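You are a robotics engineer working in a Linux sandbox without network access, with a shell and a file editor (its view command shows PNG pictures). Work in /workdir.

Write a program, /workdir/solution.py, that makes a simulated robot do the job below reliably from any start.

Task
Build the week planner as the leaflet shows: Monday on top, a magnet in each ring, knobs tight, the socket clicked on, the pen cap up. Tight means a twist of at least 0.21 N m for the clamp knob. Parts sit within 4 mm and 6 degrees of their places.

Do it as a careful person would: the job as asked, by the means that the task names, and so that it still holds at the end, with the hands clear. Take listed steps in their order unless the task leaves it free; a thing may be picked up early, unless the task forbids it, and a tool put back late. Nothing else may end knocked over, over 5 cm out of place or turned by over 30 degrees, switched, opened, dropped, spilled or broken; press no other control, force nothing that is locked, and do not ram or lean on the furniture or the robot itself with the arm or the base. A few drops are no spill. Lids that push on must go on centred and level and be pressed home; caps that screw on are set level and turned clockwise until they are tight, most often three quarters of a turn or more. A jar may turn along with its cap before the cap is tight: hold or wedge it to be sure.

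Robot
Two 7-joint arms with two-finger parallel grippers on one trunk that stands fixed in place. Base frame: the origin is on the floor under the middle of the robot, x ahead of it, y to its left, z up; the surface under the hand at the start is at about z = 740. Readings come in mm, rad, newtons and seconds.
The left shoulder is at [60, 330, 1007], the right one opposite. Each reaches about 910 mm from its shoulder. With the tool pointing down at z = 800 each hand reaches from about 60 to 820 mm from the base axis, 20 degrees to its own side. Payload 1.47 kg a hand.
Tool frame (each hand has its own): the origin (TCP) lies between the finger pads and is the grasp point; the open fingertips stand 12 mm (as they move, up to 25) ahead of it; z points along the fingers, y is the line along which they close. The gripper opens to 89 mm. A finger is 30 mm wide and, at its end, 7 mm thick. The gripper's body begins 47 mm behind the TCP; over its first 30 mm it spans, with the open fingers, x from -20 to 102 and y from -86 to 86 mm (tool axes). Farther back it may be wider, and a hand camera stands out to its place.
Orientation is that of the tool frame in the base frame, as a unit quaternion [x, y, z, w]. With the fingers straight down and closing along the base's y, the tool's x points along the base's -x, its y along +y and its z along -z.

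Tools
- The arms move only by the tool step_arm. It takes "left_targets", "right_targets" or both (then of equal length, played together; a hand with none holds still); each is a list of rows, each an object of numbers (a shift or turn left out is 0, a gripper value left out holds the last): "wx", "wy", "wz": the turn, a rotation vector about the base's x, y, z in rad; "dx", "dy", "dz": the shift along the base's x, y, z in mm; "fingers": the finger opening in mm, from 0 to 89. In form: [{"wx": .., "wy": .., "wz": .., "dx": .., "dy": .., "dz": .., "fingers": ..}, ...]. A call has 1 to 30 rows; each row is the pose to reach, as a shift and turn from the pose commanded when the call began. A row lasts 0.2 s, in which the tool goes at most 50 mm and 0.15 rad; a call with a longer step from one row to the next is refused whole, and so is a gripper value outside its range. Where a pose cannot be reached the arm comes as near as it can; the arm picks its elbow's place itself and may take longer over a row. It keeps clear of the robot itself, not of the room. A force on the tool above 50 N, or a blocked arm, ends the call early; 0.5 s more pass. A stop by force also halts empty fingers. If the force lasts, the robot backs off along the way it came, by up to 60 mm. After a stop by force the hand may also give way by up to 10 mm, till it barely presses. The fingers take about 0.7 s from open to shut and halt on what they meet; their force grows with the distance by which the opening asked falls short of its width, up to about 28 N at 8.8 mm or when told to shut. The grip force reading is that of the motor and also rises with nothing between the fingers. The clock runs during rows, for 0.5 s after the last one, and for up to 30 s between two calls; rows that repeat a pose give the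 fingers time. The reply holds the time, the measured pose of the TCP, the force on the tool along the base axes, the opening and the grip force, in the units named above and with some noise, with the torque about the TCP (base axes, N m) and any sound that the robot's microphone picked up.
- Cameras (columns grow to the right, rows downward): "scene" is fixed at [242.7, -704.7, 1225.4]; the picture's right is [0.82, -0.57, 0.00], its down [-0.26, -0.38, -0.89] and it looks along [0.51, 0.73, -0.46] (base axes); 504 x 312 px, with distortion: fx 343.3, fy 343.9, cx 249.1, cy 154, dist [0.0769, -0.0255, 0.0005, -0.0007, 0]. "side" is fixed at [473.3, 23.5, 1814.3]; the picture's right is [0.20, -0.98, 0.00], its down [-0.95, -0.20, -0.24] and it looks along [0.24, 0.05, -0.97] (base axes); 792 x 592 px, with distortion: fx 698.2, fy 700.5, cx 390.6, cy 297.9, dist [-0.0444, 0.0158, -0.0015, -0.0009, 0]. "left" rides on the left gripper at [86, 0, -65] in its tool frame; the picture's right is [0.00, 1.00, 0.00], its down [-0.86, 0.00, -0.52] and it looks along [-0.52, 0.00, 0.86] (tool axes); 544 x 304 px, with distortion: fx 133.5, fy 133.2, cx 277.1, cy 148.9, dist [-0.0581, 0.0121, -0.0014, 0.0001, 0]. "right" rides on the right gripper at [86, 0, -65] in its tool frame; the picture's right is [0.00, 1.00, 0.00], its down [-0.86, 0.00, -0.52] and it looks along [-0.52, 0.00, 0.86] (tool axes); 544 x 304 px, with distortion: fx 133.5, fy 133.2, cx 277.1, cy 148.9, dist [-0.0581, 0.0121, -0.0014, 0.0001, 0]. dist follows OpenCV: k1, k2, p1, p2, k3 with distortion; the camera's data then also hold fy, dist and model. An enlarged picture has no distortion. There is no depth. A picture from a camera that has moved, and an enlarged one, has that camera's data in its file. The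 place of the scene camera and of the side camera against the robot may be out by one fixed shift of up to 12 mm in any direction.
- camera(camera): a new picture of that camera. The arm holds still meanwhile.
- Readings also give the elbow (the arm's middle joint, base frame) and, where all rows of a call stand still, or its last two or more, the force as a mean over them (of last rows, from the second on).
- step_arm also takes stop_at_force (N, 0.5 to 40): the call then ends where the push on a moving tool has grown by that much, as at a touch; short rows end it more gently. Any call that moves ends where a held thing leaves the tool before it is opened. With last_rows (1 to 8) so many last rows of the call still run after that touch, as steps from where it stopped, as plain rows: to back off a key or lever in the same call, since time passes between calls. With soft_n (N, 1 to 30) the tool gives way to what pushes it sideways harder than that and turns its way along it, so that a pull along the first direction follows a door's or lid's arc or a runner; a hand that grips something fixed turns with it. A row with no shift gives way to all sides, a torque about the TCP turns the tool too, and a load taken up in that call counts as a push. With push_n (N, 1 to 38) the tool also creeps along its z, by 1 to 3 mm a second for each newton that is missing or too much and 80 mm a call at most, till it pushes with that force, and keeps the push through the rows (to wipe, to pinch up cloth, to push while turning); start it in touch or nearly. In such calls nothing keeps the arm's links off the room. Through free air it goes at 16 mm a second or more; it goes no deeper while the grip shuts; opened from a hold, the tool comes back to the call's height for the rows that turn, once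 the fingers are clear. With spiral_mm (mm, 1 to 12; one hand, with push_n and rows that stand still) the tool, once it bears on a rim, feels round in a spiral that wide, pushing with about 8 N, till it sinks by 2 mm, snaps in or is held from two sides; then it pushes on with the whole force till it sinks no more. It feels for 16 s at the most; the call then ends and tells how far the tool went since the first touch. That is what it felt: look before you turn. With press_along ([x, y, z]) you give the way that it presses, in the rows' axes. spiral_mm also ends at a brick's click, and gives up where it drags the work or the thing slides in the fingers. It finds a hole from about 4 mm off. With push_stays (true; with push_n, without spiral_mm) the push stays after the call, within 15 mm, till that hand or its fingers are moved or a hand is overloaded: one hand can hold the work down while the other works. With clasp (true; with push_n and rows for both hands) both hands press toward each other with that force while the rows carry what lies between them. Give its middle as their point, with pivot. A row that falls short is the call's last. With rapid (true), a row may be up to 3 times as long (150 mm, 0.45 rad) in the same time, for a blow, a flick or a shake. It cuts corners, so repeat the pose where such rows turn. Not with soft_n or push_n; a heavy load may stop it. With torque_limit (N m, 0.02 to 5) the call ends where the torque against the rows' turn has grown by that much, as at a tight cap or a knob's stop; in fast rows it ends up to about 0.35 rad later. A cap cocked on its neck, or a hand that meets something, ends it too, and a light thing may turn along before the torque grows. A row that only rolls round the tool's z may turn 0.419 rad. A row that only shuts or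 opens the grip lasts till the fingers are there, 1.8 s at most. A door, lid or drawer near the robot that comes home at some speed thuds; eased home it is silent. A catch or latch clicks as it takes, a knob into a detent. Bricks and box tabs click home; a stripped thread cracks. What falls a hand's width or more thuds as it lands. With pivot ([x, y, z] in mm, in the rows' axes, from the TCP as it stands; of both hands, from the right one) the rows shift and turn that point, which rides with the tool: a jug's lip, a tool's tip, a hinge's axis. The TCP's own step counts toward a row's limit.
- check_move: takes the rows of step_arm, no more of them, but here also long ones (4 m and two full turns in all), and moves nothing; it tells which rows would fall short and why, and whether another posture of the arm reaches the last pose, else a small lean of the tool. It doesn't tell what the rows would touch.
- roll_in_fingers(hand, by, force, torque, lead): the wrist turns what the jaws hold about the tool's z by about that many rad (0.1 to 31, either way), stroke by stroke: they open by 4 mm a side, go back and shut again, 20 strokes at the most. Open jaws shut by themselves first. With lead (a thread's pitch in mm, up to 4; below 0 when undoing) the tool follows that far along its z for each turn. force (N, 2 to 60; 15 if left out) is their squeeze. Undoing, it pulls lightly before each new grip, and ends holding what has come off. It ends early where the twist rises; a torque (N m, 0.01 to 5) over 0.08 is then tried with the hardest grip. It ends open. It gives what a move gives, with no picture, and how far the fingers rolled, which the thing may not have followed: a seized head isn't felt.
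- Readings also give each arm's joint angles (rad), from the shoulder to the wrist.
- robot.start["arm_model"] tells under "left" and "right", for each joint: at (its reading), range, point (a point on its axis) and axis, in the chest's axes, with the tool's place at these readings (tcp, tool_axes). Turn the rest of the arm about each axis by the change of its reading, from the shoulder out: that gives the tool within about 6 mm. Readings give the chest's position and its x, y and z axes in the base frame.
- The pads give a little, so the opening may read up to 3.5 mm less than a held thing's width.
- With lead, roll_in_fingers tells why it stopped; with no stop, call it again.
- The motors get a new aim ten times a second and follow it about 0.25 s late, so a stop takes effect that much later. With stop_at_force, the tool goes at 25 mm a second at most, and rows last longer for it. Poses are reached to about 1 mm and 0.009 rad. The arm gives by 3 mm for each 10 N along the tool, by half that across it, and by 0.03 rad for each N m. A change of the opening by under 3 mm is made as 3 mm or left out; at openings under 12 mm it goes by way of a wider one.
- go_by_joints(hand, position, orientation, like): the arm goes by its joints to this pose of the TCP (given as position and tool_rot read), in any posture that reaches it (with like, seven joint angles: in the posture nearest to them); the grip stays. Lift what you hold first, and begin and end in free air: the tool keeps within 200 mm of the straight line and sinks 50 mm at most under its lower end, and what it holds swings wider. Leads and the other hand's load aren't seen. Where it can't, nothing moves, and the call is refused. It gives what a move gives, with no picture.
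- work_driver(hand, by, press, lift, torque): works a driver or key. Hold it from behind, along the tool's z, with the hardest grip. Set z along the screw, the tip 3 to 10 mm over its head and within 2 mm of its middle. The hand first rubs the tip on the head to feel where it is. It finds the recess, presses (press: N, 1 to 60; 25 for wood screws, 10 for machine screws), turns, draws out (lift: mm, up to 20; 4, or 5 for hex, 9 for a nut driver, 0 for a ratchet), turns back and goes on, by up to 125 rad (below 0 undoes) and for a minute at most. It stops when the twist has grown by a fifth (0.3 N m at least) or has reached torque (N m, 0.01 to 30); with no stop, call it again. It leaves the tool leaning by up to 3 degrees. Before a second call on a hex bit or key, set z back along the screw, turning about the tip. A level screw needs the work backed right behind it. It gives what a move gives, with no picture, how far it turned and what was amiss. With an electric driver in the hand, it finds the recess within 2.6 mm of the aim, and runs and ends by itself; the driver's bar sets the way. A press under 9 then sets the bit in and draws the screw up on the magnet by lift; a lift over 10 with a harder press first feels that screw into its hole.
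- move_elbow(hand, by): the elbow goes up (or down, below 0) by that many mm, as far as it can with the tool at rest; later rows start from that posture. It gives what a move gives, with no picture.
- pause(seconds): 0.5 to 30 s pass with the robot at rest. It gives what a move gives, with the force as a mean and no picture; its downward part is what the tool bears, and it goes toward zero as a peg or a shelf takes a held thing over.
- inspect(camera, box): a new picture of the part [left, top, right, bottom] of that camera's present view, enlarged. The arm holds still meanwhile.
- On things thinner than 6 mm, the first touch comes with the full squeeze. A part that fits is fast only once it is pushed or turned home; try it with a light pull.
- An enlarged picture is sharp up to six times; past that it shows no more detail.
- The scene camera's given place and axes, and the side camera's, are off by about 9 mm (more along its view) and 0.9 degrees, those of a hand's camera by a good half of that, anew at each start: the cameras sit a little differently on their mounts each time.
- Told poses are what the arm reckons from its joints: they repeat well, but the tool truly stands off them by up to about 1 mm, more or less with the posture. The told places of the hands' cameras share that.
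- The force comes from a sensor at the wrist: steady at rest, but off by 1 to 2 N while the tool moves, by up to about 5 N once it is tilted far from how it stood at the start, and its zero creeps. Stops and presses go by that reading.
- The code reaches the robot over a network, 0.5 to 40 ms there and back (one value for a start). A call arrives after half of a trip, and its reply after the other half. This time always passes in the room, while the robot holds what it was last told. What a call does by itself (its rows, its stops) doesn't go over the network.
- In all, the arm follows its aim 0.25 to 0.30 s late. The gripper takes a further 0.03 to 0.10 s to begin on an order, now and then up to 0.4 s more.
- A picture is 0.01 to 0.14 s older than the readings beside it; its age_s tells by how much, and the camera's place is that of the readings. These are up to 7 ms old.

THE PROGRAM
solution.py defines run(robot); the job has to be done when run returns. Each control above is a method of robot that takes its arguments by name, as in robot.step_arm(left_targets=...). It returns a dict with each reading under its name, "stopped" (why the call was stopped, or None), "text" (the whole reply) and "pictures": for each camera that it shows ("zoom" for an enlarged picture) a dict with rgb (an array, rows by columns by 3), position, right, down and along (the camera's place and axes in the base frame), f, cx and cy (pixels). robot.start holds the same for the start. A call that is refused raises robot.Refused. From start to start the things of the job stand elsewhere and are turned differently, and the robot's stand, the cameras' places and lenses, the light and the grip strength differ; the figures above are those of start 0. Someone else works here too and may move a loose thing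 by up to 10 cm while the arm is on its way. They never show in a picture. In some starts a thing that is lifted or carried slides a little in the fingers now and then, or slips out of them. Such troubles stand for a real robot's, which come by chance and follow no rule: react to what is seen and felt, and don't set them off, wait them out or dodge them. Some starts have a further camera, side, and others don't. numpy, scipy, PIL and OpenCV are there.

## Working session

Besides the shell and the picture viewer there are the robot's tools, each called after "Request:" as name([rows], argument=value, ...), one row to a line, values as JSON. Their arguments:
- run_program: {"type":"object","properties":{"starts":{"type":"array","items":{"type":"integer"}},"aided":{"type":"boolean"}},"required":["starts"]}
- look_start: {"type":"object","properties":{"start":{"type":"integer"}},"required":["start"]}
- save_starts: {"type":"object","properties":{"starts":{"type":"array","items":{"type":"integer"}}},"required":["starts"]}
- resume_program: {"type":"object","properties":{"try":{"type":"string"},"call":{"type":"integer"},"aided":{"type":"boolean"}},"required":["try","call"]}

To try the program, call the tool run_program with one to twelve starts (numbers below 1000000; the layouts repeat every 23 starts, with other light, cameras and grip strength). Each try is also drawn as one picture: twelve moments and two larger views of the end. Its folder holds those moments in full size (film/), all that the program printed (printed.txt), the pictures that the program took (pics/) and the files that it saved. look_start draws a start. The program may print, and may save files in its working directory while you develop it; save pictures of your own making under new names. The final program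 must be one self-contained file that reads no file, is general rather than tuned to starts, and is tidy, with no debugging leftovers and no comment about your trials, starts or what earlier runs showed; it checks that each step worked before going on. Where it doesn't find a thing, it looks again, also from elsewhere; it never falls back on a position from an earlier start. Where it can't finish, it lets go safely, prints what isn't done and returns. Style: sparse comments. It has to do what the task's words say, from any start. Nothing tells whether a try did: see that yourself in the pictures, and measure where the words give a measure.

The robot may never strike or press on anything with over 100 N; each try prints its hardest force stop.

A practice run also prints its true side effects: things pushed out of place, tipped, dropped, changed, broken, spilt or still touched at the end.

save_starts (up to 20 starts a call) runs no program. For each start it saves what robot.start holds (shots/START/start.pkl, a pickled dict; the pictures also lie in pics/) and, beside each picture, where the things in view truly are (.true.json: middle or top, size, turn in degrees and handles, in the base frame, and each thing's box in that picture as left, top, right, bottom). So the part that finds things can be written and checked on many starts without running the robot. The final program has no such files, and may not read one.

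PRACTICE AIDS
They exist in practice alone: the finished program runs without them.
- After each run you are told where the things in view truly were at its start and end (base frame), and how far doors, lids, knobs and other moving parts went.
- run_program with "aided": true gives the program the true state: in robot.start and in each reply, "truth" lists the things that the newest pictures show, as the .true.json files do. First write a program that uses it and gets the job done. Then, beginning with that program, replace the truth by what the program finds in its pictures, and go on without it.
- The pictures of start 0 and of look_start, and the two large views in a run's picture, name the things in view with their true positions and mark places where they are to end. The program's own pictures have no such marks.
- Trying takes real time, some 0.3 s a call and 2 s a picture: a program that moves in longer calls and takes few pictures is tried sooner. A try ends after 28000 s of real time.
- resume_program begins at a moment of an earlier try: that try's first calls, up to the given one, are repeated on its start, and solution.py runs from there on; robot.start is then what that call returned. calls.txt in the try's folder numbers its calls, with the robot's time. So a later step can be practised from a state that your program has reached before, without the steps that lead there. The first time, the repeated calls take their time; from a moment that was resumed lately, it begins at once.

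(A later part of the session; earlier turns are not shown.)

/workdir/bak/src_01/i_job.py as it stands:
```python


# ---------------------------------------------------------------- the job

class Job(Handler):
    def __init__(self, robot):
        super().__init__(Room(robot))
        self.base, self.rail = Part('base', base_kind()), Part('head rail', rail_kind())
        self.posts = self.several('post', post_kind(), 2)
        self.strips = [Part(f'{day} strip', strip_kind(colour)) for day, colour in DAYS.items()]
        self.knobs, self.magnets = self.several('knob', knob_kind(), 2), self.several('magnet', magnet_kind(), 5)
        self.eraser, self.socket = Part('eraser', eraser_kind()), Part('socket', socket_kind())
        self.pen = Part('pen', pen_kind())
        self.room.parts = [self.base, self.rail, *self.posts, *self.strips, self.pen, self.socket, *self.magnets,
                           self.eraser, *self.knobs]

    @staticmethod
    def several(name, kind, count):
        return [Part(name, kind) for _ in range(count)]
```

```bash
cd /workdir && ./last.sh 260 . | grep -v ' see \| site \|stops so far' | head -100; cat last.sh; cat probes/log.py
```

```text
/workdir/runs/038_start12
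[761] STEP 12 finding the rings t 1208 real 1
[764] ring 35.0 0.389 -0.013
[764] ring -36.5 0.456 -0.005
[764] ring 71.0 0.549 -0.004
[764] ring -0.5 0.769 -0.000
[764] ring 36.0 0.825 -0.012
[764] STEP 13 the Monday magnet t 1213 real 5
[764] TAKE magnet right c5.1 h[5 0 40] o36 [590 -134 780] z[0.26 0 -0.97] x[-1 0 -0.3] -> [602 13 914] z[0.97 -0.25 0] x[0.3 1 0]
[777] held 15.4 true[-1.2 0.7 0.2] y-67 t0
[802] cling 0 True -0.8 False 3.6 [-0.1 0.1 -0.1]
[816] cling 1 True -0.6 True 1.4 [1 1.1 -0.6]
[820] MAGNET [0 1.37 -1.07] true[-1.2 1.3 -0.4] y-89 t90
[821] STEP 14 the Tuesday magnet t 1273 real 62
[821] TAKE magnet left c3.9 h[0 0 33] o36 [681 240 773] z[0 0 -1] x[0.3 -1 0] -> [608 44 884] z[1 0 0] x[0 1 0]
[834] held 15.4 true[-0.9 -0.8 0.1] y-68 t0
[857] cling 0 True 0.4 True 2.0 [1.2 0.4 -0.2]
[863] MAGNET [0 0.71 0.09] true[-1.1 -0.1 0.7] y90 t90
[864] STEP 15 the Wednesday magnet t 1318 real 107
[864] TAKE magnet right c3.7 h[0 0 33] o36 [540 -160 773] z[0 0 -1] x[1 0.3 0] -> [608 -28 854] z[1 0 0] x[0 -1 0]
[877] held 15.4 true[1.6 0.9 0.4] y-118 t0
[901] cling 0 True -0.2 False 3.9 [0.1 0.1 0.1]
[918] cling 1 True -0.3 False 3.9 [0.1 -0.1 -0.5]
[935] cling 2 True -0.2 False 3.2 [0 -0.4 -0.2]
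[951] cling 3 True 0.1 False 4.3 [-0.1 -0.1 -0.2]
[967] cling 4 True -0.1 False 4.3 [-0.2 -0.1 -0.1]
[972] MAGNET [0.02 0.46 -11.27] true[-2.5 -0.5 -10.5] y91 t90
[984] cling 0 True -1.4 False 2.8 [0 -0.5 0.1]
[998] cling 1 True -0.9 True 0.3 [1.7 0.6 -0.2]
[1003] MAGNET [0 0.23 -1.11] true[-1.5 -0.5 -0.5] y90 t90
[1004] STEP 16 the Thursday magnet t 1443 real 249
[1004] TAKE magnet right c4.3 h[0 0 33] o36 [600 -320 774] z[0 0 -1] x[0.7 0.7 0] -> [608 80 824] z[1 0 0] x[0 -1 0]
[1015] held 14.7 true[0.7 0.6 0.2] y-108 t0
[1035] cling 0 True 0.8 True 2.1 [1.8 0.5 -1.5]
[1040] MAGNET [0.01 -1.22 -2.33] true[-1 -1 -1.2] y90 t90
[1048] cling 0 True -0.3 True 0.6 [1.4 0.4 -0.5]
[1054] MAGNET [0.01 -0.56 -1.55] true[-1 0 -0.2] y90 t90
[1055] STEP 17 the Friday magnet t 1492 real 324
[1055] TAKE magnet right c4.9 h[9 0 35] o36 [540 -328 775] z[0 0.5 -0.87] x[0 -0.9 -0.5] -> [607 8 803] z[0.87 0 -0.5] x[0.5 0 0.9]
[1068] held 15.4 true[0.3 -0.9 -0.5] y177 t0
[1089] cling 0 True 1.7 False 5.8 [0.3 0.1 -0.1]
[1103] cling 1 True 2.4 False 6.3 [-0.2 -0.2 0.2]
[1117] cling 2 True 1.8 False 6.1 [0.2 -0.2 0.5]
[1130] cling 3 True 2.6 False 6.8 [0.3 0 0]
[1143] cling 4 True 2.5 False 6.8 [0.3 0 0.1]
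[1148] MAGNET [0.03 -3.14 -7.86] true[-18.4 0.6 -27.4] y-58 t180
[1152] TROUBLE the magnet has fallen off
[1170] found 33 38 1.3 magn MISSING
[1190] found 33 46 2.2 magn MISSING
[1190] TROUBLE no magnet is to be seen
[1202] found 47 52 1.3 magn MISSING
[1223] found 47 60 1.9 magn MISSING
[1223] TROUBLE no magnet is to be seen
[1235] found 61 66 1.2 magn MISSING
[1256] found 61 74 2.1 magn MISSING
[1256] TROUBLE no magnet is to be seen
[1268] found 75 80 1.0 magn MISSING
[1289] found 75 88 2.2 magn MISSING
[1289] TROUBLE no magnet is to be seen
[1301] found 89 94 1.3 magn MISSING
[1322] found 89 102 2.3 magn MISSING
[1322] TROUBLE no magnet is to be seen
[1322] CRASH cent call last): | File "solution.py", line 2120, in go | try: job.attempt(step, *a) | File "solution.py", line 1554, in attempt | return step(*arguments) | File "solution.py", line 1863, in stick_magnet | magnet = self.nearest(self.magnets, ring[
#!/bin/bash
# last.sh [width] [from-regex] [run index from end] : dev log of the newest run
d=$(ls -d /workdir/runs/* | tail -${3:-1} | head -1); echo $d; grep -v 'identify\|\] handover\|\] relay' $d/dev.txt | awk "/${2:-.}/{f=1} f" | sed 's/  */ /g; s/\[ /[/g; s/ \]/]/g; s/-0\.\([] ]\)/0\1/g; s/\([0-9]\)\.\([] ]\)/\1\2/g' | cut -c1-${1:-200}


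import pickle, os, time, traceback
LOG = []
_out = open('dev.txt', 'w')
np.set_printoptions(suppress=True, linewidth=200, precision=2, legacy='1.25')
CALLS = [0]
def say(*a):
    print(f'[{CALLS[0]}]', *a, file=_out); _out.flush()
def xyz(T): return np.r_[T[:3,3],np.degrees(turn_vector(T[:3,:3]))]
_call = Room.call
def call(self, control, **k):
    try: r = _call(self, control, **k)
    except Trouble as e:
        say('REFUSED', control, {a: np.round(b, 2) for a, b in k.items() if a in ('position', 'like')}, self.readings.get(k.get('hand', 'left') + '_joint angles'), str(e)[:200]); CALLS[0] += 1; raise
    CALLS[0] += 1
    if r.get('truth') and control == 'inspect': TRUTH['things'] = r['truth']['things'] if isinstance(r['truth'], dict) else r['truth']
    extra = [l for l in r['text'].split('\n') if not l.startswith(('t:', 'left_', 'right_', 'chest', 'left joints', 'right joints')) and 'joints allow' not in l] if control not in ('inspect', 'camera') else []
    if (r.get('stopped') or extra) and not (len(extra) == 1 and 'as much as was asked' in extra[0]): say('  ~', control, ' | '.join(extra).replace('the force on the tool changed by as much as was asked; the commanded pose now lies on the row\'s line, as far along as the tool got', 'TOUCH')[:300])
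    return r
Room.call = call
_picture = Arm.picture
def picture(self, points=None, least=91):
    v = _picture(self, points, least); v.index = len(LOG)
    LOG.append(dict(rgb=v.rgb, f=v.f, cx=v.centre[0], cy=v.centre[1], pose=v.pose, tool=self.pose, hand=self.hand, w=self.width, tag=TAG[0], mount=self.mount, white=self.white, call=CALLS[0], fits=[], view=v))
    return v
Arm.picture = picture
_sighting = Sighting.__init__
def sighting(self, kind, guess, views, sigma, *a, **k):
    _sighting(self, kind, guess, views, sigma, *a, **k)
    if not QUIET[0]:
        name = NAMES.get(id(kind))
        for v in views: LOG[v.index]['fits'].append((name, guess, self.pose, sigma, a))
        say('  see', name, [v.index for v in views], 'q %.2f s %.2f n %d mm %.2f' % (self.quality, self.fit.score, self.fit.count, self.mismatch), 'd', placed(self.pose, kind.shape.middle) - placed(guess, kind.shape.middle), np.degrees(turn_vector(self.pose[:3,:3] @ guess[:3,:3].T)))
Sighting.__init__ = sighting
QUIET, NAMES, TAG = [False], {}, ['']
_identify = Handler.identify
def identify(self, parts, former, views):
    QUIET[0] = True; t0 = time.time()
    lost = [p for p in parts if p.pose is None]
    try: return _identify(self, parts, former, views)
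    finally:
        QUIET[0] = False
        say('found', views[0].index, views[-1].index, round(time.time() - t0, 1), '; '.join(f'{p.name[:4]} ' + ('MISSING' if p.pose is None else str(p.centre.round().astype(int))) for p in lost))
Handler.identify = identify
_gone = Handler.gone
def gone(self, part, views):
    QUIET[0] = True
    try: return _gone(self, part, views)
    finally: QUIET[0] = False
Handler.gone = gone
def traced(cls, name, show):
    f = getattr(cls, name)
    def g(self, *a, **k):
        t0 = time.time(); r = f(self, *a, **k); say(name, show(self, r, *a), '%.1fs' % (time.time() - t0)); return r
    setattr(cls, name, g)
def pose_words(T):
    z = T[:3, 2]; return f'{T[:3,3].round().astype(int)} z{z.round(2)} x{T[:3,0].round(1)}'
def leg_words(legs): return ' + '.join(f'{l.take.arm.hand} c{l.cost:.1f} h{l.take.hold.tool[:3,3].round()} o{l.take.opening} {pose_words(l.take.pose @ l.take.grasp)} -> {pose_words(l.leave.pose @ l.leave.grasp)}' for l in legs) or 'NONE'
traced(Planner, 'relay', lambda s, r, *a: s.part.name + ' ' + leg_words(r)); traced(Planner, 'handover', lambda s, r, *a: s.part.name + ' ' + leg_words(r))
_take = Handler.take
def take(self, part, leg):
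    say('TAKE', part.name, leg_words([leg])); _take(self, part, leg); say('  held', leg.take.arm.width, truly(part))
Handler.take = take
TRUTH = {}
def truly(part):
    word = part.name.split()[-1]
    things = [t for t in TRUTH.get('things', []) if word in t['name']]
    if not things or part.pose is None: return ''
    mid = np.array([0, 0, 20.]) if word == 'base' else part.shape.middle
    c = placed(part.pose, mid); t = min(things, key=lambda t: np.linalg.norm(t['centre'] - c))
    return f"true{(t['centre'] - c).round(1)} y{t['yaw']:.0f} t{t['tilt']}"
_lower = Handler.lower
def lower(part, goal, *a, **k):
    arm = part.carrier; _line = arm.line; rec = []
    def line(T, *a, **k):
        s = _line(T, *a, **k); rec.append((xyz(inverse(goal) @ part.pose), arm.wrench)); return s
    arm.line = line
    try: return _lower(part, goal, *a, **k)
    finally:
        del arm.line
        rest = rec[2][1]; W = np.array([(w - rest).ravel() for _, w in rec[2:]])
        say('  lower end', rec[-1][0].round(1), 'F', W[-1].round(1), 'steps', len(rec), 'maxlat %.1f maxT %.2f' % (np.abs(W[:, :2]).max(), np.abs(W[:, 3:]).max()), 'Fz', ' '.join('%.0f:%.0f' % (p[2], (w[0] - rest[0]) @ goal[:3, 2]) for p, w in rec[3:] if abs((w[0] - rest[0]) @ goal[:3, 2]) > 1))
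Handler.lower = staticmethod(lower)
_line_up = Handler.line_up
def line_up(self, part, seat):
    r = _line_up(self, part, seat); say('  lined', r, truly(part), 'base', truly(self.base)); return r
Handler.line_up = line_up
_confirm = Handler.confirm
def confirm(self, arm, part):
    try: return _confirm(self, arm, part)
    finally: say('  CONFIRM', part.name, truly(part), 'base', truly(self.base))
Handler.confirm = confirm
_fit = Fit.__init__
def fit(self, shots, guess, sigma, *a, **k):
    _fit(self, shots, guess, sigma, *a, **k)
    if shots[0][0].spacing == 2.5:
        v = shots[0][1]; c = k.get('pivot'); c = guess[:3, 3] if c is None else c
        LOG[v.index]['built'] = (vars(shots[0][0]), self.pose)
        say('  site', v.index, 'q %.2f n %d' % (self.score, self.count), 'd', placed(self.pose @ inverse(guess), c) - c, np.degrees(turn_vector(self.pose[:3,:3] @ guess[:3,:3].T)), 'eye', v.eye.round())
Fit.__init__ = fit
_trouble = Trouble.__init__
def trouble(self, *a): _trouble(self, *a); say('TROUBLE', str(self)[:150])
Trouble.__init__ = trouble
def save():
    for p in LOG: v = p.pop('view'); p['blockers'] = vars(v.blockers); p['pose2'] = v.pose
    for p in LOG:
        if 'built' in p: p['built'] = ({k: v for k, v in p['built'][0].items() if k not in ('boxes', 'rows')}, p['built'][1])
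    for p in LOG: p['rgb'] = cv2.imencode('.jpg', np.ascontiguousarray(p['rgb']), [cv2.IMWRITE_JPEG_QUALITY, 97, cv2.IMWRITE_JPEG_SAMPLING_FACTOR, cv2.IMWRITE_JPEG_SAMPLING_FACTOR_444])[1].tobytes()
    pickle.dump(LOG, open('log.pkl', 'wb'))
def cube(c, r): return np.array(c) + r * np.array(list(itertools.product((-1, 1), repeat=3)))
def plain(job, v):
    if isinstance(v, Part): return ('@part', job.room.parts.index(v))
    if isinstance(v, Arm): return ('@arm', v.hand)
    if isinstance(v, Boxes): return ('@boxes', vars(v))
    if isinstance(v, Hold): return ('@hold', vars(v))
    if isinstance(v, dict): return {k: plain(job, x) for k, x in v.items()}
    if isinstance(v, list): return [plain(job, x) for x in v]
    return v
def live(job, v):
    if isinstance(v, tuple) and len(v) == 2 and isinstance(v[0], str) and v[0][0] == '@':
        return job.room.parts[v[1]] if v[0] == '@part' else getattr(job.room, v[1]) if v[0] == '@arm' else Hold(**v[1]) if v[0] == '@hold' else Boxes(**v[1])
    if isinstance(v, dict): return {k: live(job, x) for k, x in v.items()}
    if isinstance(v, list): return [live(job, x) for x in v]
    return v
def state(job):
    drop = ('room', 'robot', 'kind', 'shape', 'chain', 'lens', 'readings', 'arms', 'steps')
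    return [(o, {k: v for k, v in vars(o).items() if k not in drop}) for o in [job, job.room, *job.room.arms, *job.room.parts]]
def checkpoint(job, name):
    st = {k: v for k, v in START[0].items() if k != 'truth'}; st['pictures'] = {h: dict(st['pictures'][h], rgb=np.zeros(st['pictures'][h]['rgb'].shape[:2] + (0,))) for h in ('left', 'right')}
    pickle.dump((CALLS[0], st, {k: v for k, v in job.room.readings.items() if k not in ('pictures', 'truth')}, [plain(job, d) for o, d in state(job)]), open(f'ck_{CALLS[0]}.pkl', 'wb'))
    pass
START, T0 = [None], time.time()
def make_job(robot, resume=None):
    if resume:
        CALLS[0], st, readings, states = pickle.load(open(f'/workdir/runs/{resume[0]}/ck_{resume[1]}.pkl', 'rb'))
        class Shim:
            start = st
            def __getattr__(s, n): return getattr(robot, n)
        job = Job(Shim()); START[0] = st
        job.room.readings.update(readings); job.room.readings.update(robot.start)
        for (o, _), d in zip(state(job), states): vars(o).update(live(job, d))
    else:
        job = Job(robot); START[0] = robot.start
    NAMES.update({id(p.kind): i for i, p in enumerate(job.room.parts)}); NAMES.update({id(p.kind): p.name.split()[-1] if 'strip' not in p.name else p.kind.colour for p in job.room.parts})
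    return job
def run(robot):
    try: main(robot)
    except Exception: say('CRASH', ' | '.join(l.strip() for l in traceback.format_exc().split('\n') if '~~' not in l and '^^' not in l)[-700:]); print('crash')
    finally: save()
```

```bash
cd /workdir && cat src/i_job.py
```

```text
# ---------------------------------------------------------------- the job

KNOB_TORQUE = 0.3
SIDES = (('right', 1), ('left', -1))


class Job(Handler):
    def __init__(self, robot):
        super().__init__(Room(robot))
        self.base, self.rail = Part('base', base_kind()), Part('head rail', rail_kind())
        self.posts = self.several('post', post_kind(), 2)
        self.strips = [Part(f'{day} strip', strip_kind(colour)) for day, colour in DAYS.items()]
        self.knobs, self.magnets = self.several('knob', knob_kind(), 2), self.several('magnet', magnet_kind(), 5)
        self.eraser, self.socket = Part('eraser', eraser_kind()), Part('socket', socket_kind())
        self.pen = Part('pen', pen_kind())
        self.rings = {}
        self.room.parts = [self.base, self.rail, *self.posts, *self.strips, self.pen, self.socket, *self.magnets,
                           self.eraser, *self.knobs]

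    @staticmethod
    def several(name, kind, count):
        return [Part(name, kind) for _ in range(count)]

    def place_base(self):
        """Draws the base near and squares it, so that both hands reach all of the finished planner."""
        base = self.base
        small = [*self.magnets, *self.knobs, self.socket, self.eraser]
        fixed = Boxes.join([self.room.boxes([base, *small]), self.room.fixtures['rack'], self.room.fixtures['leaflet']])
        zone = Boxes.spanning([(-140, 140), (-66, 60), (0, 40)])

        def in_the_way(T):
            return [part for part in small if part.pose is not None and zone.at(T).clearance(part.boxes) < 10]

        def cost(T):
            squeeze = 30 - base.shape.boxes.at(T).clearance(fixed)
            stretch = max(np.hypot(T[0, 3] - 40, abs(T[1, 3]) + 210) - 644, 0)
            return len(in_the_way(T)) + abs(T[0, 3] - 624) / 30 + abs(T[1, 3]) / 80 + (squeeze / 12) ** 2 + stretch

        goal = min((frame((x, y, TABLE), about(Z, -90)) for x in range(616, 641, 8) for y in range(-20, 130, 8)), key=cost)
        self.reserved = Boxes.spanning([(-150, 150), (-75, 200), (0, 40)]).at(goal)
        for part in in_the_way(goal):
            self.move_aside(part)
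        spot = Spot([goal], 35 * Z)
        if not Planner(self.room, base).direct(self.here(base), spot):
            ways = [(base.centre[0] - 690) * np.array([-1, slope, 0]) for slope in (0, -0.2, 0.2, -0.4, 0.4)]
            way = max(ways, key=lambda way: min(base.boxes.at(frame(s * way)).clearance(fixed, 20) for s in (0.3, 0.6, 1)))
            self.reserved = Boxes.join([self.reserved, zone.at(base.pose)])
            for part in in_the_way(shifted(base.pose, way)):
                self.move_aside(part)
            self.rake(way)
        self.set_down(base, self.bring(base, spot))

    def rake(self, way):
        """Drags the base nearer with the fingertips hooked behind its ridge."""
        base, opening = self.base, 60
        for pitch, arm in itertools.product((30, 40, 50), self.room.arms):
            R, behind = tool_axes(90, pitch), 45 + 13 * np.tan(np.radians(pitch))
            hook = frame((0, behind, RIDGE_TOP - 13) - R @ (-16, 0, fingertip(opening)), R)
            tool, obstacles = base.pose @ hook, arm.obstacles()
            poses = [shifted(tool, 50 * Z), tool, shifted(tool, way)]
            if gripper_boxes(opening).at(tool).clearance(obstacles) > 2 and len(arm.postures(poses, obstacles)[1]):
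                self.make_way(arm.other, base.centre)
                arm.travel(poses[0], poses[1:], opening=opening)
                self.look_at(arm, base)
                if not arm.line(base.pose @ hook, 5, stop_at_force=6):
                    arm.shift(way, 8, stop_at_force=20)
                arm.shift(5 * base.pose[:3, 1])
                arm.shift(50 * Z)
                base.put(shifted(base.pose, way))
                return self.survey()
        raise Trouble('the base is out of reach')

    def site(self, x, y, z, R=np.eye(3)):
        return self.base.pose @ frame((x, y, z), R)

    def fit_in(self, part, goal, depth, **options):
        if part.pose is not None and any(max(gap(part.pose, goal @ spin)) < 3 for spin in part.kind.spins):
            return part.put(part.pose, self.base)
        berth = self.insert(part, goal, depth, **options)
        self.let_go(part, berth, self.base)
        self.confirm(berth.arm.other, part)

    def stand_post(self, side):
        goal = self.site(side * HOLE_X, RIDGE_Y, POST_FOOT, about(Z, 90 + 90 * side))
        self.fit_in(self.nearest(self.posts, goal[:3, 3]), goal, RIDGE_TOP - POST_FOOT)

    def slide_strip(self, level):
        height = RIDGE_TOP + level * STRIP_HEIGHT
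        self.fit_in(self.strips[level], self.site(0, RIDGE_Y, height), POST_FOOT + POST_BODY - height)

    def lay_rail(self):
        self.fit_in(self.rail, self.site(0, RIDGE_Y, POST_FOOT + POST_BODY), POST_LENGTH - POST_BODY)

    def screw_knob(self, side):
        goal = self.site(side * STUD_X, RIDGE_Y, RAIL_TOP)
        knob = self.nearest(self.knobs, goal[:3, 3])
        berth = self.insert(knob, goal, POST_FOOT + POST_LENGTH - RAIL_TOP, lambda hold: hold.tool[2, 2] < -0.999, slack=20)
        arm = berth.arm
        self.park(arm.other)
        seated = berth.pose @ inverse(knob.offset)
        knob.put(berth.pose, self.base)
        for _ in range(9):
            reply = self.room.call('roll_in_fingers', hand=arm.hand, by=8.5, torque=KNOB_TORQUE, lead=1.25)
            arm.aim = arm.pose
            if 'rose to the torque' in reply['text']:
                break
            arm.line(frame(seated[:3, 3] + 2 * Z, tool_axes(heading(arm.aim[:3, 0]), 0)), 5, stop_at_force=8)
        else:
            raise Trouble('the knob does not get tight')
        self.let_go(knob, berth, self.base)
        self.confirm(arm, knob)

    def nearest(self, parts, point):
        loose = [part for part in parts if part.pose is not None and not part.rides(self.base)]
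        if not loose:
            raise Trouble(f'no {parts[0].name} is to be seen')
        return min(loose, key=lambda part: np.linalg.norm(part.centre - point))

    def find_rings(self):
        """Looks at the planner from the front for where the rings are printed."""
        arm, faces = self.room.left, [placed(strip.pose, strip.kind.inner[:20]) for strip in self.strips]
        self.make_way(arm.other, self.base.centre)
        self.watch(arm, np.vstack(faces), self.base.pose[:3, 1], self.strips)
        view = self.view_on_site(arm, None, np.vstack([grown(strip, strip.pose, 15) for strip in self.strips]))
        places = np.arange(-85, 85, 0.5)
        centres = np.array([[(x, -3, STRIP_HEIGHT / 2 + z) for x in places] for z in np.arange(-2, 2.1, 0.5)])
        for level, strip in enumerate(self.strips):
            def light(radius):
                points = placed(strip.pose, circle(radius, 0)[:, [0, 2, 1]] + centres.reshape(-1, 1, 3))
                return sample(view.image, view.project(points)).sum(2)

            contrast = np.percentile(np.minimum(light(10), light(14)) / light(12), 35, axis=1)
            contrast = contrast.reshape(centres.shape[:2]).max(0) - 1
            x = places[contrast.argmax()]
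            say('ring', x, '%.3f %.3f' % (contrast.max(), contrast[np.abs(places - x) > 4].max()))
            if contrast.max() < 0.02 + contrast[np.abs(places - x) > 4].max():
                raise Trouble(f'the ring on the {strip.name} is not to be seen')
            self.rings[level] = frame((x, -3, STRIP_HEIGHT / 2), about(X, 90))
        for level, strip in enumerate(self.strips):
            strip.shape.loop(placed(self.rings[level], circle(12, 0)), -Y).done()

    def stick_magnet(self, level):
        """Sets a magnet on its ring, with a finger under it where there is room."""
        ring = self.strips[level].pose @ self.rings[level]
        magnet = self.nearest(self.magnets, ring[:3, 3])
        for spins in (magnet.kind.spins[::12], magnet.kind.spins):
            spot = Spot([ring @ spin for spin in spins], 35 * ring[:3, 2], lambda hold: hold.tool[2, 2] < -0.8)
            if Planner(self.room, magnet).direct(self.here(magnet), spot):
                break
        berth = self.bring(magnet, spot)
        arm, seated = berth.arm, berth.pose @ inverse(magnet.offset)
        self.view_on_site(arm, magnet, placed(ring, circle(70, 0)), 0.38)
        for slides in range(4):
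            self.make_cling(arm, seated, ring[:3, 2])
            magnet.put(berth.pose, self.base)
            arm.grip(19)
            arm.grip(berth.opening)
            views = [self.view_on_site(arm, magnet, placed(ring, circle(70, 0)), 0)]
            sighting = Sighting(magnet.kind, ring, views, (4, 4, 0.7, 0.5, 0.5, 0), ring[:3, :3])
            seen, miss = sighting.quality > 0.12, ring[:3, :2] @ placed(inverse(ring), sighting.pose[:3, 3])[:2]
            say('MAGNET', miss, truly(magnet))
            if seen and (np.linalg.norm(miss) < 2.3 or slides == 3):
                return arm.line(backed(arm.aim), 20)
            arm.line(shifted(seated, miss * seen), 5)
            arm.grip(4)
            if arm.width < 10:
                break
            arm.line(seated, 1, stop_at_force=10)
        self.let_go(magnet, berth)
        magnet.put(None)
        raise Trouble('the magnet has fallen off')

    @staticmethod
    def make_cling(arm, seated, out):
        """Touches the held magnet to its strip, afresh if need be, till a light pull shows that it clings."""
        arm.shift(0 * out)
        rest = arm.wrench[0]
        for k in range(5):
            arm.line(shifted(seated, 6 * out), 8, stop_at_force=3) if (arm.aim - seated)[:3, 3] @ out > 8 else 0
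            if FAST[0]:
                arm.line(shifted(seated, out))
            a = arm.creep(-out, 1.2, 12, rest); d = (arm.pose - seated)[:3, 3] @ out
            clings = arm.creep(out, 1.0, 6, rest)
            say('cling', k, a, '%.1f' % d, clings, '%.1f' % ((arm.pose - seated)[:3, 3] @ out), arm.wrench[0] - rest)
            if clings:
                break
            arm.shift(15 * out)
        arm.creep(-out, 0, 4, rest) if clings else arm.line(seated, 3)

    def stow_eraser(self):
        self.fit_in(self.eraser, self.site(*POCKET, POCKET_FLOOR), PLATE_TOP - POCKET_FLOOR)

    def fit_socket(self):
        if not self.socket.rides(self.base):
            berth = self.insert(self.socket, self.site(*SOCKET_STUD, PLATE_TOP), 8, slack=8)
            self.let_go(self.socket, berth, self.base)
        self.click_socket()

    def click_socket(self):
        """Presses the socket home with a fingertip on either side of its rim."""
        top, opening = self.site(*SOCKET_STUD, SOCKET_TOP), 15
        for pitch, yaw, arm in itertools.product((15, 25, 35), (90, -90), self.room.arms[::-1]):
            R = tool_axes(90, pitch) @ about(Z, yaw - 90)
            edge = np.array([-16 * np.sign(yaw), 0, fingertip(opening)])
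            tool, obstacles = top @ frame(-R @ edge, R), arm.obstacles([self.socket])
            poses = [backed(shifted(tool, 15 * Z), 40), shifted(tool, 15 * Z), shifted(tool, -10 * Z)]
            if gripper_boxes(opening).at(tool).clearance(obstacles) > 8 and len(arm.postures(poses, obstacles)[1]):
                break
        else:
            raise Trouble('no hand can press on the socket')
        self.make_way(arm.other, top[:3, 3])
        arm.travel(poses[0], poses[1:], opening=opening)
        arm.line(poses[1], 10)
        arm.shift(0 * Z)
        rest = arm.wrench
        arm.line(tool, 3, stop_at_force=4)
        for _ in range(20):
            force = (arm.wrench - rest)[0]
            say('press', pitch, yaw, arm.hand, (arm.pose - tool)[:3, 3], force, (arm.wrench - rest)[1])
            if force[2] > 39:
                break
            arm.shift(np.r_[0.15 * force[:2], -1.2])
        arm.line(poses[1], 5)
        arm.line(poses[0])
        arm.grip(60)
        self.confirm(arm, self.socket)

    def stand_pen(self):
        self.fit_in(self.pen, self.site(*SOCKET_STUD, PEN_FLOOR), SOCKET_TOP - PEN_FLOOR)

    def steps(self):
        yield 'finding the parts', self.start
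        yield 'placing the base', self.place_base
        yield from ((f'the {name} post', self.stand_post, side) for name, side in SIDES)
        yield from ((f'the {day} strip', self.slide_strip, level) for level, day in enumerate(DAYS))
        yield 'the head rail', self.lay_rail
        yield from ((f'the {name} knob', self.screw_knob, side) for name, side in SIDES)
        yield 'finding the rings', self.find_rings
        yield from ((f'the {day} magnet', self.stick_magnet, level) for level, day in reversed(list(enumerate(DAYS))))
        yield 'the eraser', self.stow_eraser
        yield 'the socket', self.fit_socket
        yield 'the pen', self.stand_pen
```

```bash
cd /workdir && cat src/h_handling.py
```

```text
# ---------------------------------------------------------------- looking, taking and setting down

STATIONS = (('left', 600, 340), ('right', 610, -300), ('right', 600, 30))
SPARE_STATIONS = (('left', 520, 560), ('right', 520, -540), ('left', 540, 120), ('right', 690, -380))
WORK_AREA = (-600, 715)
TRIES = 6
ABOVE_RIM = 25.0
SEARCH = ((0, 0), (0, 1.8), (0, -1.8), (1.8, 0), (-1.8, 0), (0, 3.5), (0, -3.5))
RELAY_POINTS = ((540, 0), (540, -200), (540, 200), (620, -480), (620, 520))


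def grown(part, T, margin):
    low, high = part.shape.low - margin, part.shape.high + margin
    return placed(T, list(itertools.product(*zip(low, high))))


class Handler:
    """Keeps track of the parts and moves them about."""

    def __init__(self, room):
        self.room, self.edge, self.reserved = room, None, Boxes.join([])

    def start(self):
        for arm in self.room.arms:
            for x, y in ((600, 330), (640, 470), (680, 200)):
                arm.travel(frame((x, y * arm.side, TABLE + 250), tool_axes(0, 30)))
                if arm.calibrate() > 0.6:
                    break
            else:
                raise Trouble(f'the {arm.hand} camera does not show its fingers clearly')
            view = arm.picture()
            ground = np.array([(x, y, TABLE) for x in range(520, 860, 8) for y in range(-560, 560, 8)])
            arm.white = np.median(view.values(view.image, ground[view.sees(ground)]), 0) / TABLE_COLOUR
        self.survey()

    def overview(self, stations):
        views = []
        for hand, x, y in stations:
            arm = getattr(self.room, hand)
            try:
                self.make_way(arm.other, np.array([x, y, TABLE + 280]))
                arm.travel(frame((x, y, TABLE + 280), tool_axes(0, 30)), opening=89)
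            except Trouble:
                continue
            tall = self.room.boxes([part for part in self.room.parts if part.carrier is None])
            for near, far in ((x - 110, x + 220), (x + 190, x + 520)):
                view = arm.picture([(near, y - 290, TABLE), (far, y + 290, TABLE)])
                views.append(view.block(Boxes.join([view.blockers, tall])))
        return views

    def survey(self):
        """Finds the loose parts that are not where they were, from further stations if need be."""
        views = self.overview(STATIONS)
        if self.edge is None:
            chart = Map(views)
            self.edge = chart.table_edge()
            self.room.fixtures.update(leaflet=chart.leaflet(), rack=chart.rack(self.edge))
        loose = [part for part in self.room.parts if part.carrier is None]
        former = {part: part.pose for part in loose}
        for part in loose:
            if part.pose is not None and self.gone(part, views):
                part.put(None)
        if not self.identify(loose, former, views):
            self.identify(loose, former, views + self.overview(SPARE_STATIONS))
        if self.room.parts[0].pose is None:
            self.room.parts[0].put(former[self.room.parts[0]])

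    def gone(self, part, views):
        sighting = self.sight(part.kind, part.pose, views)
        return sighting.fit.count > 10 and (sighting.quality < 0.25 or gap(sighting.pose, part.pose)[0] > 7)

    def identify(self, parts, former, views):
        """Looks for those of the parts whose places are unknown; tells whether all were found."""
        chart = Map(views)
        ground = np.stack(np.broadcast_arrays(chart.XS[:, None], chart.YS, TABLE + 1), -1)
        behind = self.room.fixtures['leaflet'].distances(ground.reshape(-1, 3)).min(0, initial=99) < 1
        allowed = ~behind.reshape(ground.shape[:2]) & (ground[..., 0] > self.edge) & (np.abs(ground[..., 1]) < 700)
        for kind in dict.fromkeys(part.kind for part in parts if part.pose is None):
            alike = [part for part in self.room.parts if part.kind is kind]
            guesses = [guess for up in kind.ups for guess in chart.guesses(kind, up, allowed, len(alike) + 2)]
            sightings = [(merit, self.sight(kind, self.supported(kind, T), views)) for merit, T in guesses]
            for merit, sighting in sorted(sightings, key=lambda s: -s[0] / 2 - s[1].quality):
                part = next((part for part in alike if part.pose is None), None)
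                free = self.room.boxes().clearance(kind.shape.boxes.at(sighting.pose)) > -5
                if part and free and merit / 2 + sighting.quality > 0.53:
                    likely = frame(R=about(Z, -90)) if former[part] is None else former[part]
                    pose = min((sighting.pose @ flip for flip in kind.lookalikes), key=lambda T: gap(T, likely)[1])
                    sigma = (4, 4, 0.3, 0, 0, 2)
                    part.put(Sighting(kind, pose, sighting.views, sigma).best_lookalike(sigma).pose)
        return all(part.pose is not None for part in parts)

    def supported(self, kind, T):
        """A pose on the table, raised if the part lies in the rack or in its cradle."""
        in_rack = self.room.fixtures['rack'].distances(placed(T, [kind.shape.middle])).min(initial=9) < 1
        return shifted(T, max(in_rack * RACK_FLOOR, kind.cradle) * Z)

    @staticmethod
    def sight(kind, T, views):
        corners = placed(T, kind.shape.corners[::3])

        def sharpness(view):
            return view.sees(corners).mean() ** 3 * view.f / np.sum((view.eye - corners.mean(0)) ** 2)

        return Sighting(kind, T, sorted(views, key=sharpness)[-2:], (5, 5, 0.5, 0, 0, 4))

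    def make_way(self, arm, point, distance=330):
        """Sends an idle arm off to its own side if it is near the point."""
        if not arm.load and (arm.body().distances(point[None]).min() < distance - 120 or arm.pose[1, 3] * arm.side < 200):
            self.park(arm)

    def park(self, arm):
        places = ((430, 520, 270, 20), (480, 480, 320, 45), (520, 440, 300, 70))
        if not any(arm.reach(frame((x, y * arm.side, TABLE + z), tool_axes(0, pitch))) for x, y, z, pitch in places):
            raise Trouble(f'the {arm.hand} arm cannot get out of the way')

    def view_of(self, arm, part, margin=12, points=None):
        view = arm.picture(grown(part, part.pose, margin) if points is None else points)
        view.shade = 0.4
        return view.block(Boxes.join([view.blockers, self.room.boxes([part]), self.room.fixtures['rack']]))

    def look_at(self, arm, part):
        """Measures a part where it lies or is held; fails if it is no longer there."""
        view, kind, held = self.view_of(arm, part, 18), part.kind, isinstance(part.carrier, Arm)
        sigma = (1.5, 1.5, 1.5, 0.5, 0.5, 0.5) if held else (4, 4, 1, 0.2, 0.2, 3)
        sighting = Sighting(kind, part.pose, [view], sigma).or_slid(sigma)
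        if held and sighting.quality < 0.45:
            return
        if sighting.quality < 0.3:
            raise Trouble(f'the {part.name} is not where it was')
        doubtful = sighting.marks and sighting.mismatch > 0.3
        best = sighting.best_lookalike(np.array(sigma) / 2, 0.15) if doubtful else sighting
        sunk = 0 if held else (part.centre - placed(best.pose, part.shape.middle))[2]
        part.put(shifted(best.pose, sunk * Z), part.carrier)
        if best is not sighting:
            raise Trouble(f'the {part.name} lies another way round')

    def look_in_hand(self, arm, part):
        """Follows how the part slides in the fingers by comparing looks; fails if it has slipped out."""
        if arm.width < part.hold.width - 4.5 or arm.width < 2:
            part.put(None)
            raise Trouble(f'the {part.name} has slipped out')
        tool, views, kind = arm.pose, [self.view_of(arm, part)], part.kind
        grasp = tool[:3, :3], tool[:3, 3]
        if part.looks is None:
            sighting = Sighting(kind, part.pose, views, (1.5, 0.3, 0.7, 0.2, 0.4, 0.3), *grasp)
            across = tool[:3, 0] @ (placed(sighting.pose, part.shape.middle) - part.centre)
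            part.put(shifted(part.pose, across * tool[:3, 0] * (not kind.slender)), arm)
            part.looks = inverse(tool) @ sighting.pose
            return
        former, wide = tool @ part.looks, (3, 0.2, 3, 0.2, 3, 0.2)
        same = Sighting(kind, former, views, (0.5, 0.2, 0.5, 0.2, 0.3, 0.2), *grasp)
        moved = Sighting(kind, former, views, wide, *grasp).or_slid(wide)
        if moved.quality > max(same.quality + 0.15, 0.4):
            part.regrip(moved.pose @ inverse(former) @ part.pose)
            part.looks = inverse(tool) @ moved.pose

    def watch(self, arm, points, line, skip, avoid=()):
        """Takes a free hand to where its camera sees the points, as nearly along the line as may be."""
        centre, distance = (points.min(0) + points.max(0)) / 2, 150 + 0.35 * np.linalg.norm(np.ptp(points, axis=0))
        screens = Boxes.join([arm.other.body(), self.room.boxes(skip)])
        obstacles, hand, stands = Boxes.join([arm.obstacles(), *avoid]), gripper_boxes(89), []
        for yaw, dip, lean, far in itertools.product(range(-100, 101, 20), (12, 27, 45), (15, 35), (1, 1.3)):
            sight, R = about(Z, yaw) @ about(Y, dip) @ X, tool_axes(yaw, 121 - dip - lean)
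            T = frame(centre - far * distance * sight - R @ arm.mount[:3, 3], R)
            cost = far / 3 + yaw * arm.side / 900 + max(TABLE + 120 - T[2, 3], 0) / 150
            stands.append((cost - abs(sight @ line) - 1.5 * arm.sees_from(T, points, screens), T))
        fit = (T for _, T in sorted(stands, key=lambda stand: stand[0])
               if hand.at(T).clearance(obstacles) > 25 and arm.postures([T], obstacles, 10)[1].min(initial=99) < 5)
        if not any(arm.reach(T, opening=89, avoid=avoid) for T in itertools.islice(fit, 6)):
            raise Trouble(f'the {arm.hand} hand has nowhere to watch from')

    def view_on_site(self, arm, part, points, least=0.48):
        """A view of the part whose camera pose is trued up by what it shows of the planner so far."""
        base, built = self.room.parts[0], Shape(2.5)
        for other in self.room.parts:
            if other is base or other.rides(base) and other is not part:
                built.include(other.shape, inverse(base.pose) @ other.pose)
        view = arm.picture(points)
        hands, view.shade = view.blockers, 0.4
        loose = self.room.boxes([other for other in self.room.parts if other is base or other.rides(base) and other is not part])
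        fit = Fit([(built.done(), view.block(Boxes.join([hands, loose])))], base.pose, (2, 2, 2, 0.3, 0.3, 0.4), pivot=points.mean(0))
        if fit.score < least:
            raise Trouble('the base is not where it was')
        view.pose = base.pose @ inverse(fit.pose) @ view.pose
        return view.block(Boxes.join([hands, self.room.boxes([part])]))

    def line_up(self, part, seat):
        """Measures with the other hand's camera how a held part stands to the rim of its seat."""
        tool, kind = part.carrier.pose, part.kind
        ends = grown(part, seat, 20)
        view = self.view_on_site(part.carrier.other, part, np.vstack([grown(part, part.pose, 15), ends, ends - 20 * Z]))
        sigma, grasp = (3, 0.5, 3, 0.3, 2, 0.3), (tool[:3, :3], tool[:3, 3])
        best = Sighting(kind, part.pose, [view], sigma, *grasp).or_slid(sigma)
        for angle in (8, -8, 16, -16, 24, -24):
            if best.quality < 0.4:
                other = Sighting(kind, turned(part.pose, about(tool[:3, 1], angle), tool[:3, 3]), [view], sigma, *grasp)
                best = other if other.quality > max(best.quality + 0.1, 0.4) else best
        if best.marks and best.mismatch > 0.3:
            best = best.best_lookalike(np.array(sigma) / 4, 0.15)
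        change = gap(best.pose, part.pose)
        if best.quality > 0.3:
            part.regrip(best.pose)
            part.looks = None
        return best.quality <= 0.3 or change[0] < 8 and change[1] < 5

    def confirm(self, arm, part):
        """Checks that a part sits where it was put."""
        sigma = (2, 2, 2, 1, 1, 1)
        sighting = Sighting(part.kind, part.pose, [self.view_on_site(arm, part, grown(part, part.pose, 30))], sigma)
        if sighting.quality < 0.25 or np.linalg.norm(placed(sighting.pose, part.shape.middle) - part.centre) > 4:
            part.put(part.pose)
            raise Trouble(f'the {part.name} is not in its place')

    def take(self, part, leg):
        berth, giver = leg.take, part.carrier
        arm, hold = berth.arm, berth.hold
        if not isinstance(giver, Arm):
            part.put(berth.pose, giver)
            self.make_way(arm.other, part.centre)
        tool = part.pose @ berth.grasp
        arm.travel(backed(tool), [tool, shifted(tool, berth.spot.lift)], leg.like, berth.opening)
        self.look_at(arm, part)
        tool = part.pose @ berth.grasp
        if arm.line(backed(tool, 35)) or arm.line(tool, 5, stop_at_force=8):
            arm.line(backed(tool))
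            raise Trouble(f'something is in the way of the {part.name}')
        arm.grip(max(hold.width - 12, 0))
        if not max(hold.width - 4.5, 2) < arm.width < hold.width + 2.5:
            arm.grip(berth.opening)
            arm.line(backed(tool))
            raise Trouble(f'the {part.name} is not between the fingers')
        part.put(arm.pose @ inverse(hold.tool), arm)
        part.hold, part.looks = hold, None
        self.look_in_hand(arm, part)
        if isinstance(giver, Arm):
            giver.grip(min(giver.width + 16, 89))
            giver.line(backed(giver.aim))
            self.park(giver)
        else:
            arm.shift(berth.spot.lift, 15)
        self.look_in_hand(arm, part)

    def carry(self, part, berth):
        """Brings the held part to where its straight way into the spot begins."""
        arm = berth.arm
        tool = berth.pose @ inverse(part.offset)
        self.make_way(arm.other, tool[:3, 3])
        arm.travel(shifted(tool, berth.spot.lift), [tool, berth.spot.way_out(tool)])
        self.look_in_hand(arm, part)

    def bring(self, part, goal):
        """Carries the part to just before the goal, changing the hold on the way if need be."""
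        if part.pose is None:
            raise Trouble(f'the {part.name} is not to be seen')
        if isinstance(part.carrier, Arm):
            berth = Planner(self.room, part).berth(part.carrier, part.hold, goal)
            if berth:
                self.carry(part, berth)
                return berth
            self.put_away(part.carrier, part)
        for _ in range(4):
            planner, start = Planner(self.room, part), self.here(part)
            legs = planner.direct(start, goal)
            if not legs and part.kind.slender:
                legs = planner.handover(start, goal)
            if legs:
                for leg in legs:
                    self.take(part, leg)
                    self.carry(part, leg.leave)
                return legs[-1].leave
            if not planner.berths(start, 1):
                self.clear_round(part)
                continue
            stops = self.free_spots(part, RELAY_POINTS, part.kind.ups, (0, 90, 180, 270)[:1 if part.kind.round else 4])
            legs = planner.relay(start, stops, goal)
            if not legs:
                break
            self.take(part, legs[0])
            self.carry(part, legs[0].leave)
            self.set_down(part, legs[0].leave)
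        raise Trouble(f'there is no way to bring the {part.name} to its place')

    def attempt(self, step, *arguments):
        """Runs a step; after a mishap it frees the hands, looks round again and repeats it."""
        for _ in range(TRIES - 1):
            try:
                return step(*arguments)
            except Trouble:
                self.recover()
        return step(*arguments)

    def recover(self):
        for arm in self.room.arms:
            for part in [part for part in self.room.parts if part.carrier is arm]:
                self.put_away(arm, part)
        self.survey()

    def put_away(self, arm, part):
        """Sets a held part down wherever its hold allows."""
        if arm.width < max(part.hold.width - 4.5, 2):
            return part.put(None)
        planner, kind = Planner(self.room, part), part.kind
        near = [np.clip(part.centre[:2], (0, -450), (620, 450)), *RELAY_POINTS]
        for spot in self.free_spots(part, near, kind.ups, (0, 90, 45, 135)):
            for poses in (spot.poses, [T @ flip for T in spot.poses for flip in kind.lookalikes]):
                berth = planner.berth(arm, part.hold, Spot(poses))
                if berth:
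                    self.carry(part, berth)
                    return self.set_down(part, berth)
        raise Trouble(f'there is no room to put the {part.name} down')

    def insert(self, part, goal, depth, suits=lambda hold: True, press=5.0, slack=3.0):
        """Brings a part over a seat of this depth and lowers it in; where it catches on the rim, it tries round about."""
        spot, offsets = Spot([goal @ spin for spin in part.kind.spins], (depth + ABOVE_RIM) * Z, suits), list(SEARCH)
        for _ in range(3):
            berth = self.bring(part, spot)
            arm, goal, rim = berth.arm, berth.pose, shifted(berth.pose, depth * Z)
            lowered = arm.body().at(frame(-spot.lift))
            points = np.vstack([placed(T, part.kind.inner[:30]) for T in (part.pose, rim, goal)])
            self.watch(arm.other, points, arm.pose[:3, 1], [part], [lowered, lowered.at(frame(-HOVER * arm.pose[:3, 2]))])
            aside = unit(np.cross(Z, arm.pose[:3, 1]))
            while offsets and self.line_up(part, rim):
                across, along = offsets.pop(0)
                if self.lower(part, shifted(goal, across * aside + along * np.cross(aside, Z)), depth, press) < slack:
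                    return berth
                arm.shift((goal[2, 3] - part.pose[2, 3]) * Z + spot.lift, 8)
            if not offsets:
                break
        raise Trouble(f'the {part.name} does not go in')

    @staticmethod
    def lower(part, goal, depth, press):
        """Moves a held part to its seat in small steps, giving way sideways, till it bears; tells what is left to go."""
        arm, tool, up = part.carrier, goal @ inverse(part.offset), goal[:3, 2]
        arm.line(shifted(tool, (depth + ABOVE_RIM) * up), 10)
        arm.shift(0 * up)
        rest, height, nudges = arm.wrench, depth + 3, 0
        arm.line(shifted(tool, (depth + 4) * up), 5, stop_at_force=5)
        while height > -6:
            stopped = arm.line(shifted(tool, height * up), 4, stop_at_force=press + 3)
            force, torque = arm.wrench - rest
            push, reached = force @ up, (part.pose - goal)[:3, 3] @ up
            side = force - push * up
            if reached > 4.5 and (stopped or push > 3.5 or abs(torque @ tool[:3, 1]) > 0.25 and push > 1.2):
                if np.linalg.norm(side) < 0.5 or nudges == 4:
                    break
                tool, height, nudges = shifted(tool, 0.8 * unit(side)), reached - 0.3, nudges + 1
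            elif stopped or push > press:
                break
            else:
                tool = shifted(tool, 0.2 * (side - np.clip(side, -0.6, 0.6)))
                height -= 1 if height > depth - 6 or height < 4.5 else min(height - 4, 10)
        return (part.pose - goal)[:3, 3] @ up

    def clear_round(self, part):
        """Drags a flat part into the open, or moves aside the neighbour that keeps the fingers off a part."""
        if np.ptp(placed(part.pose, part.shape.corners)[:, 2]) < 10 and self.drag(part):
            return
        loose = [other for other in self.room.parts[1:] if other.carrier is None and other.pose is not None]
        for other in sorted(loose, key=lambda p: p.boxes.clearance(part.boxes, 99))[:4]:
            if other is not part and Planner(self.room, part, [other]).berths(self.here(part), 1):
                return self.move_aside(other, part.boxes)
        raise Trouble(f'the {part.name} is out of reach')

    def drag_ways(self, part):
        """Ways into the open for a flat part, first along its length and then nearer: the corner and the end."""
        fixtures, along = self.room.fixtures, part.pose[:3, :3] @ part.kind.long
        others = Boxes.join([fixtures['rack'], fixtures['leaflet'], self.room.boxes([part])])
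        least, planner = min(part.boxes.clearance(others), 6) - 1.5, Planner(self.room, part)
        ways = itertools.product(range(-300, 301, 20), range(-40, 200, 20))
        for slide, pull in sorted(ways, key=lambda way: np.abs(way).sum()):
            corner, end = slide * along, slide * along - pull * X
            offsets = [*np.linspace(0 * X, corner, 12), *np.linspace(corner, end, 6)]
            if (self.on_table(part, shifted(part.pose, end)) and part.boxes.at(frame(end)).clearance(others) > 15
                    and all(part.boxes.at(frame(offset)).clearance(others) > least for offset in offsets)
                    and planner.berths(Spot([shifted(part.pose, end + 20 * X)]), 1)):
                yield corner, end, offsets

    def drag(self, part):
        """Slides a flat part into the open with two fingertips pressed on its top; tells whether there was a way."""
        start, along, opening = part.pose, part.pose[:3, :3] @ part.kind.long, 70
        top = np.r_[part.centre[:2], placed(start, part.shape.corners)[:, 2].max()]
        ahead = heading(np.cross(along, Z)) % 180
        for corner, end, offsets in itertools.islice(self.drag_ways(part), 12):
            for pitch, yaw, arm in itertools.product((15, 30), (ahead, ahead - 180), self.room.arms):
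                R = tool_axes(yaw, pitch)
                tool, obstacles = frame(top - R @ (-16, 0, fingertip(opening)), R), arm.obstacles([part])
                poses = [shifted(tool, offset) for offset in (50 * Z, 0 * Z, corner, end, end + 50 * Z)]
                room = min(gripper_boxes(opening).at(shifted(tool, offset)).clearance(obstacles) for offset in offsets)
                if room > 2 and len(arm.postures(poses, obstacles, 10)[1]):
                    self.make_way(arm.other, top)
                    arm.travel(poses[0], poses[1:], opening=opening)
                    self.look_at(arm, part)
                    tool = part.pose @ inverse(start) @ tool
                    arm.line(shifted(tool, 8 * Z))
                    arm.line(shifted(tool, -5 * Z), 1, stop_at_force=7)
                    if not arm.shift(corner, 10):
                        arm.shift(end - corner, 10)
                    arm.shift(50 * Z)
                    part.put(shifted(part.pose, end))
                    self.look_at(arm, part)
                    return True
        return False

    def move_aside(self, part, away_from=None):
        planner, start = Planner(self.room, part), self.here(part)
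        up = max(part.kind.ups, key=lambda v: abs(v @ part.pose[2, :3]))
        up = up * np.sign(up @ part.pose[2, :3])
        yaw = heading(part.pose[:3, :3] @ part.kind.resting(up)[0, :3])
        near = [np.clip(part.centre[:2], (0, -450), (620, 450)), *RELAY_POINTS]
        for spot in self.free_spots(part, near, [up], [yaw], away_from):
            for leg in planner.direct(start, spot):
                self.take(part, leg)
                self.carry(part, leg.leave)
                return self.set_down(part, leg.leave)
        raise Trouble(f'the {part.name} cannot be moved aside')

    def let_go(self, part, berth, carrier=None):
        arm = berth.arm
        part.put(berth.pose, carrier)
        arm.grip(berth.opening)
        arm.line(berth.spot.way_out(arm.aim), 20)

    def set_down(self, part, berth):
        arm = berth.arm
        tool = berth.pose @ inverse(part.offset)
        arm.line(shifted(tool, 5 * Z), 15)
        arm.line(shifted(tool, -1.5 * Z), 1, stop_at_force=6)
        self.let_go(part, berth)
        self.look_at(arm, part)

    def free_spots(self, part, near, ups, yaws, away_from=None):
        """Clear places on the table, nearest first to each of the given points in turn."""
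        taken = Boxes.join([self.room.boxes([part]), self.reserved, self.room.fixtures['leaflet'],
                            self.room.fixtures['rack'], away_from or self.reserved])
        grid = np.array([(x, y) for x in np.arange(self.edge + 40, 800, 20) for y in range(-560, 580, 20)])
        for (up, yaw), point in itertools.product(itertools.product(ups, yaws), near):
            for x, y in grid[np.argsort(np.linalg.norm(grid - point, axis=1))[:250]]:
                T = part.kind.resting(up, x, y, yaw)
                if self.on_table(part, T) and part.shape.boxes.at(T).clearance(taken) > 27:
                    yield Spot([T @ spin for spin in part.kind.spins])
                    break

    def on_table(self, part, T):
        x, y, _ = placed(T, part.shape.corners).T
        return x.min() > self.edge + 22 and y.min() > WORK_AREA[0] and y.max() < WORK_AREA[1]

    def here(self, part):
        """The spot where a part lies, with a lift that takes it out of any seat."""
        others = self.room.boxes([other for other in self.room.parts if other is part or other.rides(part)])
        lift = next((z for z in range(45, 200, 15) if part.boxes.at(frame(z * Z)).clearance(others) > 1), 45)
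        return Spot([part.pose @ spin for spin in part.kind.spins], (lift + 10 * (lift > 45)) * Z, loose=True)
```

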